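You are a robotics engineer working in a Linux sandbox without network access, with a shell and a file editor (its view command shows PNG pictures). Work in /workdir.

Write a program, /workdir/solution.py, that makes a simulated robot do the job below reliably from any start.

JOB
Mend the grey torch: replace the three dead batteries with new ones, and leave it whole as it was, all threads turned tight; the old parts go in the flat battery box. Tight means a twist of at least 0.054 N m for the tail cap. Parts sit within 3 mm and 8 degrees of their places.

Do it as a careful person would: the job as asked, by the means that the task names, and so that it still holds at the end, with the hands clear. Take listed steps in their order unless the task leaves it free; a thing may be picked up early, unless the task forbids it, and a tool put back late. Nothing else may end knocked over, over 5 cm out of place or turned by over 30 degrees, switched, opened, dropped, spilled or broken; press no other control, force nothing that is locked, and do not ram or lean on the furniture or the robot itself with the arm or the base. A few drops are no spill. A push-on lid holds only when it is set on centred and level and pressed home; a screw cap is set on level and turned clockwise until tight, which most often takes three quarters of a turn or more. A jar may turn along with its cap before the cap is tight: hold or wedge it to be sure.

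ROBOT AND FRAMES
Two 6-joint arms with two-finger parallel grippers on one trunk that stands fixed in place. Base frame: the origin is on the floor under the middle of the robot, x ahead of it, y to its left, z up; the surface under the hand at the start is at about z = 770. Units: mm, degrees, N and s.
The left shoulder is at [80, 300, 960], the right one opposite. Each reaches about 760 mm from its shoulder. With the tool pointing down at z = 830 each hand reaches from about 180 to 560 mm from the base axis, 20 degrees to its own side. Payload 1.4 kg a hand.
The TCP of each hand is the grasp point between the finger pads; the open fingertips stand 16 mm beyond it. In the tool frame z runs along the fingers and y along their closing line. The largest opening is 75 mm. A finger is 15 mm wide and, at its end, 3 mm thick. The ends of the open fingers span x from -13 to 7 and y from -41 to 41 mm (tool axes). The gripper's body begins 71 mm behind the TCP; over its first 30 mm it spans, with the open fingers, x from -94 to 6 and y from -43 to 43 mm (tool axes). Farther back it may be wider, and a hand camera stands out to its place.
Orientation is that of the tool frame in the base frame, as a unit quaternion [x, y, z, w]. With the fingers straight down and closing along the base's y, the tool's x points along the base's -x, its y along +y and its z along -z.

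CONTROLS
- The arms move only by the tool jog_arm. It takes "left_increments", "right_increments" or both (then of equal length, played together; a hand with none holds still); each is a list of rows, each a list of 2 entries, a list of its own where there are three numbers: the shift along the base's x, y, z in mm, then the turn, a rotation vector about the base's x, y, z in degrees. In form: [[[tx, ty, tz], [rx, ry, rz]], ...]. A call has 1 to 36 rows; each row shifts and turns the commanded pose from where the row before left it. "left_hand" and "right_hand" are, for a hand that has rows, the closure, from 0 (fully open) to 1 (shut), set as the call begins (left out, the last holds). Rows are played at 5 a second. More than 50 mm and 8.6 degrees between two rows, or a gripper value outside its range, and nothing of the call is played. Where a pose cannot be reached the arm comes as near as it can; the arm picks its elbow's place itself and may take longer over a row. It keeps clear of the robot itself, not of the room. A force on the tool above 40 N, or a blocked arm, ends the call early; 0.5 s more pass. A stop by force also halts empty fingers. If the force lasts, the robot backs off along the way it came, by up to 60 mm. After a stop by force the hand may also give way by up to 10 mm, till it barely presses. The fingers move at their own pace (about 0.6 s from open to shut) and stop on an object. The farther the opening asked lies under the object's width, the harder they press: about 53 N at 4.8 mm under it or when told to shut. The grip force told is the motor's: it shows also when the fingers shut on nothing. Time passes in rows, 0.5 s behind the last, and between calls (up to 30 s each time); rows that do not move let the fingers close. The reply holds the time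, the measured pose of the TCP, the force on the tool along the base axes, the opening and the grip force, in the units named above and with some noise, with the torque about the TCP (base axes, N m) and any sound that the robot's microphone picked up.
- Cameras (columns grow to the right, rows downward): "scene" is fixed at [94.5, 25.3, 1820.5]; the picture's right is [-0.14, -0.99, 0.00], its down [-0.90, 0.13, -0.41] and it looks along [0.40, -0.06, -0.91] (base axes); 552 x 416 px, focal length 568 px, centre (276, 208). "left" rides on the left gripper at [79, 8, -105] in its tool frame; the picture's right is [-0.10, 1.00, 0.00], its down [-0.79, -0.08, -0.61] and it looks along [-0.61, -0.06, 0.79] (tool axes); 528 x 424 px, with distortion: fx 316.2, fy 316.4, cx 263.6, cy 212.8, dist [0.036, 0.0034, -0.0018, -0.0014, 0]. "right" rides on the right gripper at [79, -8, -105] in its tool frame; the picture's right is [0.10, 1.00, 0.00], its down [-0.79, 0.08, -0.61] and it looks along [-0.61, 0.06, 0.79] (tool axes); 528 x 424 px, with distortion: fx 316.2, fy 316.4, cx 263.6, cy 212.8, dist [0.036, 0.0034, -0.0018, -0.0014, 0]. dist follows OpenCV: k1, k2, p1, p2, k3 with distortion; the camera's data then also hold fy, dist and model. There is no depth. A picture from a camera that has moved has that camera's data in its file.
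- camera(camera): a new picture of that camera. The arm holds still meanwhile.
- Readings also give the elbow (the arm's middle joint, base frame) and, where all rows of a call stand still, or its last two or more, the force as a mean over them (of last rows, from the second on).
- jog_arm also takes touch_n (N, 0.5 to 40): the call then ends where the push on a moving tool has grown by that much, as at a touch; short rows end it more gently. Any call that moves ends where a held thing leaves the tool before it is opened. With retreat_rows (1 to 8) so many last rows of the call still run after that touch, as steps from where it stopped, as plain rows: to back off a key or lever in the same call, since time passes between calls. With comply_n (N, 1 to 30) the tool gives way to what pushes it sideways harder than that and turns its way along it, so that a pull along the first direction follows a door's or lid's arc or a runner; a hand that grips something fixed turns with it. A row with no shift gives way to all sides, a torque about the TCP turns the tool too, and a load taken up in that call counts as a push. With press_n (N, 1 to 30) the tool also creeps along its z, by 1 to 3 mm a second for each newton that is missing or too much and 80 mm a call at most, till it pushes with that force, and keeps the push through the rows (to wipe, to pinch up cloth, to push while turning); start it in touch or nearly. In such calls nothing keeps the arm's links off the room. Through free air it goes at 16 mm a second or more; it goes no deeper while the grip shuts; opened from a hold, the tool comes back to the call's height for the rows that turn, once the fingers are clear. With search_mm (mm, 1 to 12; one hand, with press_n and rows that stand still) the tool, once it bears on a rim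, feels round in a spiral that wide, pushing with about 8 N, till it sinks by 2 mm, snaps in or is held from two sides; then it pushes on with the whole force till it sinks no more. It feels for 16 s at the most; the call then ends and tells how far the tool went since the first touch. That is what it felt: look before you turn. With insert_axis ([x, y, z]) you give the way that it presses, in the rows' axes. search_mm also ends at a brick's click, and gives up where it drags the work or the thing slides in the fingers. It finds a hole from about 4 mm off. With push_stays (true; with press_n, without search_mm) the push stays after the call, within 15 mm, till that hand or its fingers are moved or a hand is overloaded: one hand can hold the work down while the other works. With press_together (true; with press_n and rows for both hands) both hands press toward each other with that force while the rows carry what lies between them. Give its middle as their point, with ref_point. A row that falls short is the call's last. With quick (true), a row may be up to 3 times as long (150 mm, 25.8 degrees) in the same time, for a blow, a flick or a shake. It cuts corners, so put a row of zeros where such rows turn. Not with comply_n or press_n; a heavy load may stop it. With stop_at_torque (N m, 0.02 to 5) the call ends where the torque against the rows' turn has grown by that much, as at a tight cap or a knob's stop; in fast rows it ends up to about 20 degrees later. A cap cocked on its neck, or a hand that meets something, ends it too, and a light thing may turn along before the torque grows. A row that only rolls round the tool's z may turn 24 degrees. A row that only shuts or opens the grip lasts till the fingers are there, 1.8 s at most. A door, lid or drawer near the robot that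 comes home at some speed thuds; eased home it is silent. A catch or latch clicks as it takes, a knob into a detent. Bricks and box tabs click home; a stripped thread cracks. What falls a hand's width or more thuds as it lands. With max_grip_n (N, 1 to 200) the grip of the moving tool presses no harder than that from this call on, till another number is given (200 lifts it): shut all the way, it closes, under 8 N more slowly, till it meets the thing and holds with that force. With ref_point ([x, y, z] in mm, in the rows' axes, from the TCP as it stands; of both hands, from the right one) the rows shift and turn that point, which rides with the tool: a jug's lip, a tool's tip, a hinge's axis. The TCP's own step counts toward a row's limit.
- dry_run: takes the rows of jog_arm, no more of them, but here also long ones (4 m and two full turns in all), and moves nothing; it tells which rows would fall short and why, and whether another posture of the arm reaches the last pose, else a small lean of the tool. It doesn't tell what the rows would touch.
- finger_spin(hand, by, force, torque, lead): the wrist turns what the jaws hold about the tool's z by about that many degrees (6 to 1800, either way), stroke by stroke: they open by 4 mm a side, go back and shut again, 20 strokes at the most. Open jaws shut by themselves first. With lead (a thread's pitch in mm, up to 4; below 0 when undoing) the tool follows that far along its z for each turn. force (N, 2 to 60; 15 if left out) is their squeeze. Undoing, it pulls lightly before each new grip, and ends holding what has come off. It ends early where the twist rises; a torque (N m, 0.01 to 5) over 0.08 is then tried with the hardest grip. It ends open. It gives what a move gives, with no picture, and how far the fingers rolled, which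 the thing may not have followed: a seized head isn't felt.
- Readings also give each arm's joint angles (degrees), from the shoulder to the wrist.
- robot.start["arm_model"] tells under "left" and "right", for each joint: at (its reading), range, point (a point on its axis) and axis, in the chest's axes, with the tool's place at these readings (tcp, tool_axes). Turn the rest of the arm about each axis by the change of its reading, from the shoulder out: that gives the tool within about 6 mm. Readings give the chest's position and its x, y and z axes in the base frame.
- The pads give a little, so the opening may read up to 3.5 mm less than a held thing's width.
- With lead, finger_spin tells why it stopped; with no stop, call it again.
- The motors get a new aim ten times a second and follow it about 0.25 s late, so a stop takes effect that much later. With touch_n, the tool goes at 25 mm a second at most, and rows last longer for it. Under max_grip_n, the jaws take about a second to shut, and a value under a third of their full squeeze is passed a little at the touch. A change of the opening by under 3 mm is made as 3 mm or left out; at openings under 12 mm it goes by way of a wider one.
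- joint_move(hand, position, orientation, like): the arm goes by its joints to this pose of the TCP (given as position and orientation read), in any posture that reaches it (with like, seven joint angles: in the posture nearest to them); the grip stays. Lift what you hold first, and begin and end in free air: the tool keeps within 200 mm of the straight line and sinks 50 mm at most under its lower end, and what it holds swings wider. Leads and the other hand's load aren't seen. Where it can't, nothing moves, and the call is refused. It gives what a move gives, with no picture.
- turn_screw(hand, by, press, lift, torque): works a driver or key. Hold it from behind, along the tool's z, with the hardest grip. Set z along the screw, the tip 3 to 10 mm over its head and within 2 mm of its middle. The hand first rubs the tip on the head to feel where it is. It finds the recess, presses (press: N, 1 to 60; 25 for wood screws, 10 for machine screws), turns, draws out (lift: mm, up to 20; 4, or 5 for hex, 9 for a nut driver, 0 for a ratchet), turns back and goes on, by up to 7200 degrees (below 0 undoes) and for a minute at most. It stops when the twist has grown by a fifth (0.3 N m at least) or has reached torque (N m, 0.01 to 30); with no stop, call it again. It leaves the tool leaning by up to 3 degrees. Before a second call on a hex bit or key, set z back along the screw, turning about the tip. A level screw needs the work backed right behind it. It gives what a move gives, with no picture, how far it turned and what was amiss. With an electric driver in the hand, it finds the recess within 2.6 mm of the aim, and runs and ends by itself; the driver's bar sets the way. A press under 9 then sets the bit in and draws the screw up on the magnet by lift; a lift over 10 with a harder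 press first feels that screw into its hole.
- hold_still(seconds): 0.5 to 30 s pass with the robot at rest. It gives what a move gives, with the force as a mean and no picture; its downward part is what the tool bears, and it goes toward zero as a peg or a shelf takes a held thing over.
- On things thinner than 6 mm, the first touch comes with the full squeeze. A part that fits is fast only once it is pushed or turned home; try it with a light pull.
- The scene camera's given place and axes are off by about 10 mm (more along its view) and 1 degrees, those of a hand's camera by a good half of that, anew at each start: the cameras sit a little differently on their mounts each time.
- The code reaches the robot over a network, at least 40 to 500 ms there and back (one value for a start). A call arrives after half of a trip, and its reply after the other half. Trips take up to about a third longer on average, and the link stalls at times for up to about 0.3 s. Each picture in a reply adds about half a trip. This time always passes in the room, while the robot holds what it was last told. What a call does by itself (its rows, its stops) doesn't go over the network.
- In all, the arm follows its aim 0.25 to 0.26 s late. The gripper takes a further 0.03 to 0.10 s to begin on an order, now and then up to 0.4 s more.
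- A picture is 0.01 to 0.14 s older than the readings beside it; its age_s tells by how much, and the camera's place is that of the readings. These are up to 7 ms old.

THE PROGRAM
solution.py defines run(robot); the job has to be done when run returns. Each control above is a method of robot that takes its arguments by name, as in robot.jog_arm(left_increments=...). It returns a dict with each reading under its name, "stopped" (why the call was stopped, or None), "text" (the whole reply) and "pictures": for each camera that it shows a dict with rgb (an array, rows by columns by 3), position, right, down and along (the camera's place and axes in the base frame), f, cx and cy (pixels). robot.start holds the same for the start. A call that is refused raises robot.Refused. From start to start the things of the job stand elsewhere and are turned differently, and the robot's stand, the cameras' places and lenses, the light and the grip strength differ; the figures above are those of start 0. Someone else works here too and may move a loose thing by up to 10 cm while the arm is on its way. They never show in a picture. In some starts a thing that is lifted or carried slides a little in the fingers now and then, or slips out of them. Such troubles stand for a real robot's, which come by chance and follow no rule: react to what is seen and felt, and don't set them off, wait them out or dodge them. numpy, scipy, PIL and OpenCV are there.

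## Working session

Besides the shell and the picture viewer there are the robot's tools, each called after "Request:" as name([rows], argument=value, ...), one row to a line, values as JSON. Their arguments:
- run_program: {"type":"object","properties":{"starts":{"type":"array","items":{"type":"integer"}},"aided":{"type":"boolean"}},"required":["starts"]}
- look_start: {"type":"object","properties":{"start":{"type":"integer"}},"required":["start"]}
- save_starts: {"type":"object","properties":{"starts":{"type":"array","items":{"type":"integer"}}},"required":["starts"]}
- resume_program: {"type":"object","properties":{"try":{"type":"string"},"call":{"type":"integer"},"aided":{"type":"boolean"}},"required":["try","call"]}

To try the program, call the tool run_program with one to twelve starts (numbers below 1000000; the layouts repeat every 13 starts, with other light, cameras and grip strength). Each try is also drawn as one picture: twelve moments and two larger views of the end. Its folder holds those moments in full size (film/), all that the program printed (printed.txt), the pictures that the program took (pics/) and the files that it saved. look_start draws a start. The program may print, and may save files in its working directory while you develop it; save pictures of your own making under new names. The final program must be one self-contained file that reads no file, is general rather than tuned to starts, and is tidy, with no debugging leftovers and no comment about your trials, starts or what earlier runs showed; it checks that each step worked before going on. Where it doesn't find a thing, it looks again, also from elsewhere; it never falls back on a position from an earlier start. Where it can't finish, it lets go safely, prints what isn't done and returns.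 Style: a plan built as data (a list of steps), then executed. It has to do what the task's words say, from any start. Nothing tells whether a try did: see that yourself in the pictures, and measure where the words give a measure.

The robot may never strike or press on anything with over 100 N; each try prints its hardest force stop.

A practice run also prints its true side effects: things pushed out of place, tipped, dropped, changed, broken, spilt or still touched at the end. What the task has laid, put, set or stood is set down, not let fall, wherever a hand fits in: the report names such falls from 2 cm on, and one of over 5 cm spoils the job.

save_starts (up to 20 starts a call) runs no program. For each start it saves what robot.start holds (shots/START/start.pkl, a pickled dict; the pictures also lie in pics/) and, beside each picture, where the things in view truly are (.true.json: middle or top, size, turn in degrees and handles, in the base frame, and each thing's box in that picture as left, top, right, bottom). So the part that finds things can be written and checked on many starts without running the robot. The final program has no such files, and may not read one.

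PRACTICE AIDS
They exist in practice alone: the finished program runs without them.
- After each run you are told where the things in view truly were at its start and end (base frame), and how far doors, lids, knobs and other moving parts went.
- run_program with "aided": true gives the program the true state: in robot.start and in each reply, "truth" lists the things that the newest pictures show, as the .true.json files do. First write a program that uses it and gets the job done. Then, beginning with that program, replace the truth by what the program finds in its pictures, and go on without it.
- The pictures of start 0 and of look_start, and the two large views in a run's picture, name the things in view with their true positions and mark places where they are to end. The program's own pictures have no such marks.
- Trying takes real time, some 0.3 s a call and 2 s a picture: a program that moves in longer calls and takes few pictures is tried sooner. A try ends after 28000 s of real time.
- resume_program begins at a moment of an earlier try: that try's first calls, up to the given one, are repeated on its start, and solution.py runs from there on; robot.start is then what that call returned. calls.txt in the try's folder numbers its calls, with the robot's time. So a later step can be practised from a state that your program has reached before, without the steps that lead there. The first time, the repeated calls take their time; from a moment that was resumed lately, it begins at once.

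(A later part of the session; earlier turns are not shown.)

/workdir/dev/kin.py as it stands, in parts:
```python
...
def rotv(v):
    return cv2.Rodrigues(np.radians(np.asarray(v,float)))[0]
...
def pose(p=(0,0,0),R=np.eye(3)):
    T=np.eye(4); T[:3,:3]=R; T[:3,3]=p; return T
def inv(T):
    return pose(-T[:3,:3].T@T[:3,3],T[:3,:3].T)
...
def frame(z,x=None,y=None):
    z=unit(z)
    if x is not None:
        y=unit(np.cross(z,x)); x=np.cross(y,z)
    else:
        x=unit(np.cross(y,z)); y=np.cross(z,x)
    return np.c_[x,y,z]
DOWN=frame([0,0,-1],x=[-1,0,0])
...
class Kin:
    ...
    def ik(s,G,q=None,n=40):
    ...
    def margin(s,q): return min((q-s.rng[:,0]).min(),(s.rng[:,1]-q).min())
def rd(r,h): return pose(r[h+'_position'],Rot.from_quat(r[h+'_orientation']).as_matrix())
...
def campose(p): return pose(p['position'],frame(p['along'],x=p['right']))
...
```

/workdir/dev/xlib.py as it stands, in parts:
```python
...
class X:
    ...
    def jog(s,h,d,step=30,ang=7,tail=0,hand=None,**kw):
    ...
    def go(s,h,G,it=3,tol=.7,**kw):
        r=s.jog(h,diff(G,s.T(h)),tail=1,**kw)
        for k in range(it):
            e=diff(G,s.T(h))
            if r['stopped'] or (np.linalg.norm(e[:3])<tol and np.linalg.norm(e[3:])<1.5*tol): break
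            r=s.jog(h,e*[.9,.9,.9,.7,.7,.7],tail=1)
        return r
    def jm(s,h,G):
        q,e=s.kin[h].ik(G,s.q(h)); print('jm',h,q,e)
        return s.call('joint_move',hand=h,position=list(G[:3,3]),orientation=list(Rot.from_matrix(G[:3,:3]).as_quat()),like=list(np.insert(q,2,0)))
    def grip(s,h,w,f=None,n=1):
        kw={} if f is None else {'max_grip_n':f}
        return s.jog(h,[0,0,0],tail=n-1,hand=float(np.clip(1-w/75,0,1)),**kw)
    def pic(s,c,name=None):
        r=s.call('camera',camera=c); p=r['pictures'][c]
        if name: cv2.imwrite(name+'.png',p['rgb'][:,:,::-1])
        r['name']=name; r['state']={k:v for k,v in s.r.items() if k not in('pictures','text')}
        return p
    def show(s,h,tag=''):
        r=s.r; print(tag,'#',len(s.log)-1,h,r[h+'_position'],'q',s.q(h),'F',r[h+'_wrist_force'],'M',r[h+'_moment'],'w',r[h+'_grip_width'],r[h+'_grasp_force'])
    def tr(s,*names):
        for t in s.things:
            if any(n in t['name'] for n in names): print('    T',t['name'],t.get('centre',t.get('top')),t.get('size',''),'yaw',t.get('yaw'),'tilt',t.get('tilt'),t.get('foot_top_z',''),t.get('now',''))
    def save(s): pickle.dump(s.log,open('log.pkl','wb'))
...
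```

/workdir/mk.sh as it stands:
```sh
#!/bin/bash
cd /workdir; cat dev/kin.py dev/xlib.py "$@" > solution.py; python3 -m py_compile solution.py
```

Request:
run_program(starts=[1], aided=true)

```text
start 1: the program ran to its end; ended at 20 s after 19 calls; force stops 0; side effects: none; picture: runs/004_start1/film.png
truly, at the start (base frame, mm): torch middle [342.0, 147.0, 822.0], turned -41.0 degrees; new white battery middle [408.0, 299.0, 798.0], turned 150.0 degrees; new white battery middle [409.0, 254.0, 798.0], turned 150.0 degrees; new white battery middle [410.0, 209.0, 798.0], turned 150.0 degrees; tail cap middle [342.0, 147.0, 867.0], turned -41.0 degrees; lower case middle [415.0, -355.0, 796.0], turned -90.0 degrees; battery stand middle [427.0, 254.0, 781.0], turned -89.0 degrees; assembly board middle [355.0, -355.0, 779.0], turned -90.0 degrees; dynamo middle [415.0, -220.0, 791.0], turned -90.0 degrees; upper case middle [305.0, -355.0, 792.0], turned -90.0 degrees; middle gear middle [310.0, -220.0, 786.0], turned -90.0 degrees; untested alkaline battery middle [539.0, -317.0, 779.0], turned 157.0 degrees; test battery box middle [542.0, -330.0, 791.0], turned -95.0 degrees; small gear middle [415.0, -155.0, 788.0], turned -90.0 degrees; untested alkaline battery middle [550.0, -295.0, 779.0], turned -3.0 degrees; untested alkaline battery middle [542.0, -356.0, 779.0], turned 17.0 degrees
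truly, at the end (base frame, mm): torch middle [342.0, 147.0, 822.0], turned -41.0 degrees; new white battery middle [408.0, 299.0, 798.0], turned 150.0 degrees; new white battery middle [409.0, 254.0, 798.0], turned 150.0 degrees; new white battery middle [410.0, 209.0, 798.0], turned 150.0 degrees; tail cap middle [342.0, 147.0, 867.0], turned -41.0 degrees; grey torch button middle [342.0, 147.0, 875.0], slid to -0.0 (shut 0.0, open 2.0); lower case middle [415.0, -355.0, 796.0], turned -90.0 degrees; grey torch zoom head middle [342.0, 147.0, 786.0], slid to 0.0 (shut 0.0, open 14.0); assembly board middle [355.0, -355.0, 779.0], turned -90.0 degrees; dynamo middle [415.0, -220.0, 791.0], turned -90.0 degrees; upper case middle [305.0, -355.0, 792.0], turned -90.0 degrees; middle gear middle [310.0, -220.0, 786.0], turned -90.0 degrees; untested alkaline battery middle [539.0, -317.0, 779.0], turned 157.0 degrees; test battery box middle [542.0, -330.0, 791.0], turned -95.0 degrees; small gear middle [415.0, -155.0, 788.0], turned -90.0 degrees; battery stand middle [427.0, 254.0, 781.0], turned -89.0 degrees
truly, parts that move: grey torch zoom head slides from 0 (shut) to 14 (open) mm: 0 at the start, 0 to 0 on the way, 0 at the end; grey torch button slides from 0 (shut) to 2 (open) mm: -0 at the start, -0 to -0 on the way, -0 at the end
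 # 2 left [434.2, 264.4, 1003.5] q [ 5.4 11.3 87.2 58.7 91.6  6.2] F [1.9, -0.3, -1.0] M [-0.03, 0.05, 0.06] w 75.0 0.0
 # 4 left [441.6, 170.0, 1023.9] q [20.4 13.7 80.7 58.6 98.3 17.3] F [-6.0, 2.7, -3.9] M [-0.04, -0.01, -0.07] w 75.0 0.1
 # 6 left [441.5, 82.1, 1013.7] q [ 31.9  27.1  63.6  67.8 103.   29.5] F [-6.4, 5.5, -4.9] M [-0.07, 0.01, -0.09] w 75.0 0.0
 # 8 left [441.4, -2.5, 1008.8] q [ 40.7  46.   33.2  81.5 105.8  37.7] F [-6.4, 6.2, -4.4] M [-0.05, 0.03, -0.08] w 75.0 0.0
 # 10 left [410.4, 272.9, 893.0] q [  5.7   8.9 115.7  32.1  94.4   6.6] F [5.1, -1.6, 0.9] M [0.05, 0.07, 0.09] w 75.0 0.0
 # 19 left [341.8, 145.8, 904.6] q [25.1 21.  96.9 61.9 89.7 25.4] F [2.7, -0.9, -0.1] M [-0.07, 0.02, 0.04] w 75.0 0.0
```

```bash
cd /workdir && cat > mont.py <<'EOF'
#!/usr/bin/env python3
# mont.py out cols scale [crop=l,t,r,b] [rot] files...
import sys
from PIL import Image, ImageDraw
out,cols,sc=sys.argv[1],int(sys.argv[2]),float(sys.argv[3]); crop=None; rot=False; ims=[]
for a in sys.argv[4:]:
    if a.startswith('crop='): crop=tuple(map(int,a[5:].split(','))) if a[5:] else None; continue
    if a=='rot': rot=not rot; continue
    im=Image.open(a).convert('RGB')
    if crop: im=im.crop(crop)
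    if rot: im=im.rotate(180)
    im=im.resize((int(im.width*sc),int(im.height*sc)),Image.LANCZOS); ImageDraw.Draw(im).text((2,2),'/'.join(a.split('/')[-2:])[:-4],fill=(255,255,0)); ims.append(im)
w=max(i.width for i in ims);h=max(i.height for i in ims)
W=Image.new('RGB',(w*min(cols,len(ims)),h*((len(ims)+cols-1)//cols)))
for j,im in enumerate(ims): W.paste(im,(w*(j%cols),h*(j//cols)))
W.save('/workdir/v/'+out+'.png')
EOF
chmod +x mont.py; d=runs/004_start1; ./mont.py a 3 1.2 rot $d/card[0-3].png rot $d/cells.png $d/torch.png
```

```text
(no output)
```

View /workdir/v/a.png

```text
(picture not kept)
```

```bash
cd /workdir && d=runs/004_start1; ./mont.py a 2 4 rot crop=170,205,350,325 $d/card0.png crop=180,165,360,285 $d/card1.png crop=170,190,350,310 $d/card2.png crop=200,170,500,300 $d/card3.png
python3 - <<'EOF'
import sys,pickle,json; sys.path.insert(0,'dev')
from kin import *
np.set_printoptions(precision=1,suppress=True,linewidth=200)
d=pickle.load(open(f'shots/1/start.pkl','rb'));k=Kin(d,'right')
rng=np.random.default_rng(0)
def best(k,G):
    out=[]
    for i in range(12):
        q0=np.array([rng.uniform(-40,70),rng.uniform(0,70),rng.uniform(40,140),rng.uniform(-80,80),rng.uniform(20,160),rng.uniform(-110,110)])
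        q,e=k.ik(G,q0)
        if e<.1: out.append((k.margin(q),q))
    return max(out,key=lambda a:a[0]) if out else None
for P in ([342,147,830],[330,60,830],[330,60,900]):
  for az in (45,60,90,110,130):
    for p in (0,20,35):
      for up in (1,-1):
        z=[np.cos(np.radians(az))*np.cos(np.radians(p)),np.sin(np.radians(az))*np.cos(np.radians(p)),-np.sin(np.radians(p))]
        b=best(k,pose(P,frame(z,x=[0,0,up])))
        if b: print(P,az,p,'cam up' if up>0 else 'cam down',round(b[0]),b[1])
EOF
```

```text
[342, 147, 830] 45 20 cam down 38 [ 62.3  38.7 122.  -49.8 106.2   6.1]
[342, 147, 830] 45 35 cam down 65 [ 61.1  35.7 110.2 -19.8 103.1   9.4]
[342, 147, 830] 60 20 cam down 36 [ 56.9  38.3 123.3 -51.6  87.1  -1. ]
[342, 147, 830] 60 35 cam down 64 [ 57.2  35.2 111.5 -21.6  87.7  -1.6]
[342, 147, 830] 90 0 cam down 4 [ 44.9  55.2 118.4 -83.6  44.9   0. ]
[342, 147, 830] 90 20 cam down 48 [ 47.3  41.  114.5 -39.2  50.4 -17.5]
[342, 147, 830] 90 35 cam down 56 [ 50.   38.6 103.   -9.2  58.2 -25.7]
[342, 147, 830] 110 0 cam down 14 [ 40.6  59.7 104.5 -74.2  20.6   0. ]
[342, 147, 830] 110 20 cam down 29 [ 43.6  46.1  98.5 -12.3  30.5 -38.1]
[342, 147, 830] 110 35 cam down 41 [ 47.   45.3  87.4  14.4  43.1 -48.4]
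[342, 147, 830] 130 20 cam up 18 [38.8 76.5 51.2 55.5 20.  86.6]
[342, 147, 830] 130 20 cam down 18 [ 42.3  63.1  58.5  52.2  20.1 -83.4]
[342, 147, 830] 130 35 cam up 28 [40.  69.5 55.  55.6 35.  89.9]
[342, 147, 830] 130 35 cam down 33 [ 45.7  60.3  56.3  55.4  35.4 -80.1]
[330, 60, 830] 45 20 cam down 26 [ 56.8  29.7 143.  -62.3 101.1   4.1]
[330, 60, 830] 45 35 cam down 43 [ 55.8  23.2 132.3 -30.1  98.8   6.2]
[330, 60, 830] 60 20 cam down 25 [ 50.   29.6 143.2 -62.5  80.6  -3.4]
[330, 60, 830] 60 35 cam down 43 [ 50.9  23.2 132.5 -30.3  82.6  -5.3]
[330, 60, 830] 90 20 cam down 41 [ 39.   31.7 132.4 -44.1  43.1 -22.9]
[330, 60, 830] 90 35 cam down 51 [ 42.7  27.  122.5 -13.6  53.  -31.9]
[330, 60, 830] 110 0 cam down 2 [ 31.9  54.2 121.8 -86.   11.9   0. ]
[330, 60, 830] 110 20 cam down 23 [ 35.5  36.2 114.8  -7.3  25.1 -50.9]
[330, 60, 830] 110 35 cam up 7 [ 32.6  43.2 110.2   9.2  36.9 111.3]
[330, 60, 830] 110 35 cam down 38 [ 39.7  33.7 107.   13.6  39.5 -58. ]
[330, 60, 830] 130 20 cam up 20 [31.  68.3 70.2 64.7 21.8 65.2]
[330, 60, 830] 130 20 cam down 13 [  34.9   53.8   77.2   62.7   20.6 -104.6]
[330, 60, 830] 130 35 cam up 34 [32.3 58.1 78.6 54.1 35.7 76.7]
[330, 60, 830] 130 35 cam down 26 [ 38.8  46.5  82.2  53.   35.  -92. ]
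[330, 60, 900] 45 20 cam down 34 [ 56.8  13.  140.8 -43.4 101.1   4.1]
[330, 60, 900] 45 35 cam down 48 [ 55.8  11.6 127.  -13.1  98.8   6.2]
[330, 60, 900] 60 20 cam down 34 [ 50.   12.9 141.  -43.6  80.6  -3.4]
[330, 60, 900] 60 35 cam down 48 [ 50.9  11.5 127.2 -13.3  82.6  -5.3]
[330, 60, 900] 90 0 cam down 5 [ 35.6  33.9 138.7 -82.6  35.6   0. ]
[330, 60, 900] 90 20 cam down 41 [ 39.   18.2 129.7 -27.8  43.1 -22.9]
[330, 60, 900] 90 35 cam down 51 [ 42.7  17.2 116.9   1.8  53.  -31.9]
[330, 60, 900] 110 0 cam down 10 [ 31.9  39.4 125.  -74.4  11.9   0. ]
[330, 60, 900] 110 20 cam down 23 [ 35.5  26.2 111.    6.5  25.1 -50.9]
[330, 60, 900] 110 35 cam up 7 [ 32.6  32.7 108.1  21.8  36.9 111.3]
[330, 60, 900] 110 35 cam down 38 [ 39.7  26.1 100.8  27.4  39.5 -58. ]
[330, 60, 900] 130 20 cam up 15 [31.  59.1 71.  73.1 21.8 65.2]
[330, 60, 900] 130 20 cam down 13 [  34.9   47.5   72.    74.2   20.6 -104.6]
[330, 60, 900] 130 35 cam up 23 [32.3 50.2 76.1 64.5 35.7 76.7]
[330, 60, 900] 130 35 cam down 22 [ 38.8  41.2  74.8  65.7  35.  -92. ]
```

View /workdir/v/a.png

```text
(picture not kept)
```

```bash
cd /workdir
cat > dev/e2.py <<'EOF'
def look(h,x,eye,at,up):
    C=inv(rd(x.rb.start,h))@campose(x.rb.start['pictures'][h])
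    return pose(eye,frame(np.subtract(at,eye),y=up))@inv(C)
def main(x):
    L,R='left','right'
    x.jog(R,[0,0,70]); x.go(L,pose([330,200,960],DOWN),it=0)
    x.go(L,pose([330,100,930],DOWN),it=1)
    G=look(R,x,[345,-80,985],[365,100,950],[0,0,1]); print(G,x.kin[R].ik(G))
    G=look(R,x,[345,-130,975],[365,100,975],[0,0,1]); print(G,x.kin[R].ik(G))
    x.jm(R,G); x.show(R); x.pic(R,'g0')
    x.grip(L,0); x.go(L,pose([330,100,930],rotv([0,0,-45])@DOWN),it=0); x.pic(R,'g1');x.pic(L,'l_shut')
    x.grip(L,30); x.go(L,pose([350,130,930],rotv([0,0,-90])@DOWN),it=0); x.pic(R,'g2');x.pic(L,'l_30')
    x.grip(L,75); x.go(L,pose([350,100,930],rotv([0,0,80])@DOWN),it=0); x.pic(R,'g3')
    x.go(L,pose([343,147,920],DOWN),it=2); x.grip(L,45)
    x.go(L,pose([343,147,875],DOWN),it=3); x.show(L); x.pic(L,'l_cap'); 
    G=look(R,x,[335,-60,890],[343,147,880],[0,0,1]); x.go(R,G,it=1); x.pic(R,'r_cap')
    x.grip(L,0,30); x.show(L); x.pic(L,'l_cap2'); x.tr('torch','cap')
    x.jog(L,[0,0,50]); x.show(L); x.pic(R,'r_cap2'); x.tr('torch','cap')
EOF
./mk.sh dev/e2.py
```

```text
(no output)
```

Request:
run_program(starts=[1], aided=true)

```text
start 1: the program ran to its end; ended at 34 s after 32 calls; force stops 0; side effects: torch is still touched; torch/cap is still touched; picture: runs/005_start1/film.png
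truly, at the start (base frame, mm): torch middle [342.0, 147.0, 822.0], turned -41.0 degrees; new white battery middle [408.0, 299.0, 798.0], turned 150.0 degrees; new white battery middle [409.0, 254.0, 798.0], turned 150.0 degrees; new white battery middle [410.0, 209.0, 798.0], turned 150.0 degrees; tail cap middle [342.0, 147.0, 867.0], turned -41.0 degrees; lower case middle [415.0, -355.0, 796.0], turned -90.0 degrees; battery stand middle [427.0, 254.0, 781.0], turned -89.0 degrees; assembly board middle [355.0, -355.0, 779.0], turned -90.0 degrees; dynamo middle [415.0, -220.0, 791.0], turned -90.0 degrees; upper case middle [305.0, -355.0, 792.0], turned -90.0 degrees; middle gear middle [310.0, -220.0, 786.0], turned -90.0 degrees; untested alkaline battery middle [539.0, -317.0, 779.0], turned 157.0 degrees; test battery box middle [542.0, -330.0, 791.0], turned -95.0 degrees; small gear middle [415.0, -155.0, 788.0], turned -90.0 degrees; untested alkaline battery middle [550.0, -295.0, 779.0], turned -3.0 degrees; untested alkaline battery middle [542.0, -356.0, 779.0], turned 17.0 degrees
truly, at the end (base frame, mm): torch middle [336.0, 158.0, 854.0], turned -42.0 degrees; new white battery middle [408.0, 299.0, 798.0], turned 150.0 degrees; new white battery middle [409.0, 254.0, 798.0], turned 150.0 degrees; new white battery middle [410.0, 209.0, 798.0], turned 150.0 degrees; tail cap middle [337.0, 156.0, 899.0], turned -42.0 degrees; grey torch button middle [337.0, 155.0, 906.0], slid to -0.0 (shut 0.0, open 2.0); grey torch zoom head middle [334.0, 159.0, 817.0], slid to 0.0 (shut 0.0, open 14.0); battery stand middle [427.0, 254.0, 781.0], turned -89.0 degrees; storage cell middle [325.0, -103.0, 789.0], turned -90.0 degrees; drive gear middle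 [310.0, -155.0, 792.0], turned -90.0 degrees; torch leaflet middle [608.0, 134.0, 903.0], turned -94.0 degrees; middle gear middle [310.0, -220.0, 786.0], turned -90.0 degrees; dynamo middle [415.0, -220.0, 791.0], turned -90.0 degrees; upper case middle [305.0, -355.0, 792.0], turned -90.0 degrees; lower case middle [415.0, -355.0, 796.0], turned -90.0 degrees; assembly board middle [355.0, -355.0, 779.0], turned -90.0 degrees
truly, parts that move: grey torch zoom head slides from 0 (shut) to 14 (open) mm: 0 at the start, 0 to 0 on the way, 0 at the end; grey torch button slides from 0 (shut) to 2 (open) mm: -0 at the start, -0 to -0 on the way, -0 at the end
[[ -0.18  -0.98   0.07 359.45]
 [ -0.73   0.18   0.66  48.63]
 [ -0.66   0.06  -0.75 959.11]
 [  0.     0.     0.     1.  ]] (array([ 42.64,  19.99,  91.36,  35.12,  64.38, -27.54]), np.float64(0.0017253898637150532))
[[ -0.15  -0.99   0.07 356.59]
 [ -0.6    0.15   0.79   1.49]
 [ -0.79   0.08  -0.61 974.14]
 [  0.     0.     0.     1.  ]] (array([ 34.01,   8.42, 107.47,  25.05,  52.13, -31.49]), np.float64(0.0006783574913948497))
jm right [ 34.01   8.42 107.47  25.05  52.13 -31.49] 0.0010433274284071229
 # 5 right [351.7, -4.0, 964.3] q [ 34.5   9.5 106.5  28.5  54.7 -29.1] F [3.3, 2.8, 1.3] M [-0.09, 0.06, -0.05] w 75.0 0.1
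  ! 8 jog_arm None ['left hand out of reach, approached as far as the arm can: row 6 (row 6: the arm would meet the other arm; short by 0.0 mm and 6.0 degrees)']
  ! 12 jog_arm None ['left hand out of reach, approached as far as the arm can: row 1 (row 1: the arm would meet the other arm; short by 3.0 mm and 6.0 degrees)']
 # 24 left [343.1, 146.9, 875.4] q [ 25.1  22.8 101.2  55.4  90.   24.9] F [0.2, 0.2, 2.0] M [-0.03, 0.06, -0.01] w 44.5 0.0
 # 29 left [342.5, 146.4, 874.8] q [ 25.1  22.9 101.2  55.5  89.8  24.9] F [0.5, -0.6, 3.4] M [-0.1, 0.02, 0.02] w 28.3 26.8
    T torch [342.0, 153.0, 822.0] [29.0, 29.0, 80.0] yaw -41.0 tilt 1 [782.0, 863.0] 
    T tail cap [342.0, 152.0, 867.0] [29.0, 29.0, 18.0] yaw -42.0 tilt 1 [858.0, 877.0] 
    T grey torch button [342.0, 152.0, 875.0]  yaw None tilt None  -0.0
    T grey torch zoom head [342.0, 154.0, 786.0]  yaw None tilt None  -0.0
    T torch leaflet [608.0, 134.0, 903.0] [420.0, 193.0, 265.0] yaw -94.0 tilt 0 [770.0, 1035.0] 
 # 31 left [341.5, 148.6, 906.2] q [25.1 22.  95.3 63.9 90.2 24.8] F [0.2, 0.5, -2.0] M [-0.09, -0.05, 0.01] w 28.3 27.6
    T torch [337.0, 157.0, 853.0] [29.0, 29.0, 80.0] yaw -42.0 tilt 3 [812.0, 894.0] 
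    T tail cap [338.0, 155.0, 898.0] [29.0, 29.0, 18.0] yaw -42.0 tilt 3 [888.0, 908.0] 
    T grey torch button [339.0, 155.0, 906.0]  yaw None tilt None  -0.0
    T grey torch zoom head [336.0, 158.0, 817.0]  yaw None tilt None  0.0
    T torch leaflet [608.0, 134.0, 903.0] [420.0, 193.0, 265.0] yaw -94.0 tilt 0 [770.0, 1035.0]
```

```bash
cd /workdir && d=runs/005_start1; ./mont.py a 3 1.1 $d/g[0-3].png $d/l_shut.png $d/l_cap.png $d/l_cap2.png $d/r_cap.png $d/r_cap2.png
```

```text
(no output)
```

View /workdir/v/a.png

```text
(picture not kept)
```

```bash
cd /workdir && cat > dev/e3.py <<'EOF'
def dirv(az,el): return np.array([np.cos(np.radians(az))*np.cos(np.radians(el)),np.sin(np.radians(az))*np.cos(np.radians(el)),np.sin(np.radians(el))])
def main(x):
    L,R='left','right'
    a=dirv(130,50); zr=dirv(130,-40); P=np.array([300,30,885.])
    GR=pose(P,frame(zr,x=a)); GL=pose(P+50*a,frame(-a,x=zr))
    x.go(R,pose([330,-100,960],DOWN),it=0)
    x.jog(L,[0,0,40])
    x.jm(R,GR@pose([0,0,-60])); x.show(R)
    x.go(L,GL); x.show(L); x.pic(R,'r0'); x.tr('torch','cap')
    x.go(R,GR@pose([0,0,-25])); x.show(R); x.pic(R,'r1'); x.pic(L,'l1')
    x.go(R,GR); x.show(R); x.pic(R,'r2'); x.pic(L,'l2'); x.pic('scene','s'); x.tr('torch','cap')
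    for s in (1,-1):
        print(x.rb.dry_run(left_increments=[[[0,0,0],list(a*10*s)]]*13)['text'])
EOF
./mk.sh dev/e3.py
```

```text
(no output)
```

Request:
resume_program(try="005_start1", call=32, aided=true)

```text
start 1: the program ran to its end; ended at 55 s after 23 calls; force stops 0; side effects: torch is still touched; torch/cap is still touched; picture: runs/006_start1/film.png
truly, at the start (base frame, mm): torch middle [342.0, 147.0, 822.0], turned -41.0 degrees; new white battery middle [408.0, 299.0, 798.0], turned 150.0 degrees; new white battery middle [409.0, 254.0, 798.0], turned 150.0 degrees; new white battery middle [410.0, 209.0, 798.0], turned 150.0 degrees; tail cap middle [342.0, 147.0, 867.0], turned -41.0 degrees; lower case middle [415.0, -355.0, 796.0], turned -90.0 degrees; battery stand middle [427.0, 254.0, 781.0], turned -89.0 degrees; assembly board middle [355.0, -355.0, 779.0], turned -90.0 degrees; dynamo middle [415.0, -220.0, 791.0], turned -90.0 degrees; upper case middle [305.0, -355.0, 792.0], turned -90.0 degrees; middle gear middle [310.0, -220.0, 786.0], turned -90.0 degrees; untested alkaline battery middle [539.0, -317.0, 779.0], turned 157.0 degrees; test battery box middle [542.0, -330.0, 791.0], turned -95.0 degrees; small gear middle [415.0, -155.0, 788.0], turned -90.0 degrees; untested alkaline battery middle [550.0, -295.0, 779.0], turned -3.0 degrees; untested alkaline battery middle [542.0, -356.0, 779.0], turned 17.0 degrees
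truly, at the end (base frame, mm): torch middle [303.0, 42.0, 869.0], turned -99.0 degrees; new white battery middle [408.0, 299.0, 798.0], turned 150.0 degrees; new white battery middle [409.0, 254.0, 798.0], turned 150.0 degrees; new white battery middle [410.0, 209.0, 798.0], turned 150.0 degrees; tail cap middle [285.0, 63.0, 904.0], turned -99.0 degrees; grey torch button middle [282.0, 66.0, 910.0], slid to -0.0 (shut 0.0, open 2.0); grey torch zoom head middle [318.0, 25.0, 840.0], slid to 0.0 (shut 0.0, open 14.0); storage cell middle [325.0, -103.0, 789.0], turned -90.0 degrees; drive gear middle [310.0, -155.0, 792.0], turned -90.0 degrees; small gear middle [415.0, -155.0, 788.0], turned -90.0 degrees; middle gear middle [310.0, -220.0, 786.0], turned -90.0 degrees; battery stand middle [427.0, 254.0, 781.0], turned -89.0 degrees; dynamo middle [415.0, -220.0, 791.0], turned -90.0 degrees; torch leaflet middle [608.0, 134.0, 903.0], turned -94.0 degrees; flat alkaline battery middle [558.0, -197.0, 800.0], turned -120.0 degrees; flat battery box middle [557.0, -197.0, 791.0], turned -70.0 degrees
truly, parts that move: grey torch zoom head slides from 0 (shut) to 14 (open) mm: 0 at the start, 0 to 0 on the way, 0 at the end; grey torch button slides from 0 (shut) to 2 (open) mm: -0 at the start, -0 to -0 on the way, -0 at the end
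jm right [25.39 41.43 83.28 72.01 42.16 67.93] 0.0007464931326270336
 # 3 right [325.2, -14.9, 914.1] q [25.5 41.  83.6 72.3 46.8 64.9] F [-2.5, -1.1, 0.5] M [-0.09, -0.03, 0.09] w 75.0 0.1
 # 7 left [278.4, 55.2, 922.6] q [ 47.7 -11.1 134.4  16.5  88.4  -2. ] F [1.8, -1.5, 1.3] M [0.11, 0.04, 0.07] w 28.3 27.1
    T torch [304.0, 42.0, 870.0] [29.0, 29.0, 80.0] yaw -99.0 tilt 38 [825.0, 914.0] 
    T tail cap [286.0, 63.0, 905.0] [29.0, 29.0, 18.0] yaw -99.0 tilt 38 [885.0, 925.0] 
    T grey torch button [282.0, 66.0, 911.0]  yaw None tilt None  -0.0
    T grey torch zoom head [318.0, 25.0, 841.0]  yaw None tilt None  0.0
    T torch leaflet [608.0, 134.0, 903.0] [420.0, 193.0, 265.0] yaw -94.0 tilt 0 [770.0, 1035.0] 
 # 12 right [312.9, 15.9, 900.8] q [29.1 41.2 89.1 62.3 41.1 73.7] F [2.2, -0.1, 1.3] M [-0.08, -0.02, 0.01] w 75.0 0.2
 # 18 right [299.5, 29.7, 884.8] q [31.8 41.3 92.8 55.5 40.7 77.6] F [-3.0, -1.3, -0.6] M [-0.02, -0.01, 0.06] w 75.0 0.1
    T torch [303.0, 42.0, 869.0] [29.0, 29.0, 80.0] yaw -99.0 tilt 38 [825.0, 913.0] 
    T tail cap [285.0, 63.0, 904.0] [29.0, 29.0, 18.0] yaw -99.0 tilt 38 [884.0, 924.0] 
    T grey torch button [282.0, 66.0, 910.0]  yaw None tilt None  -0.0
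    T grey torch zoom head [318.0, 25.0, 840.0]  yaw None tilt None  0.0
    T torch leaflet [608.0, 134.0, 903.0] [420.0, 193.0, 265.0] yaw -94.0 tilt 0 [770.0, 1035.0] 
left hand would fall short: row 13 (row 13: joint 6 at its end (1 is at the shoulder); short by 1.0 mm and 3.0 degrees; no clear posture reaches the last pose from here; it does with the tool turned by [-13.0, 1.0, -8.0] degrees about the base axes)
left hand would fall short: row 13 (row 13: joint 6 at its end (1 is at the shoulder); short by 2.0 mm and 7.0 degrees; no clear posture reaches the last pose from here; it does with the tool turned by [14.0, 1.0, 6.0] degrees about the base axes)
```

```bash
cd /workdir && d=runs/006_start1; ./mont.py a 3 1.1 $d/r[0-2].png $d/l[12].png $d/s.png; tail -3 $d/calls.txt; python3 -c "
import pickle
l=pickle.load(open('$d/log.pkl','rb')); print(l[0][2].keys())"
```

```text
53 55.0 s camera
54 55.2 s dry_run
55 55.3 s dry_run
dict_keys(['stopped', 'text', 'time', 'left_position', 'left_orientation', 'left_wrist_force', 'left_moment', 'left_grip_width', 'left_grasp_force', 'left_joint angles', 'left_elbow', 'right_position', 'right_orientation', 'right_wrist_force', 'right_moment', 'right_grip_width', 'right_grasp_force', 'right_joint angles', 'right_elbow', 'chest position', 'chest axes', 'taken', 'truth', 'pictures', 'arm_model'])
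```

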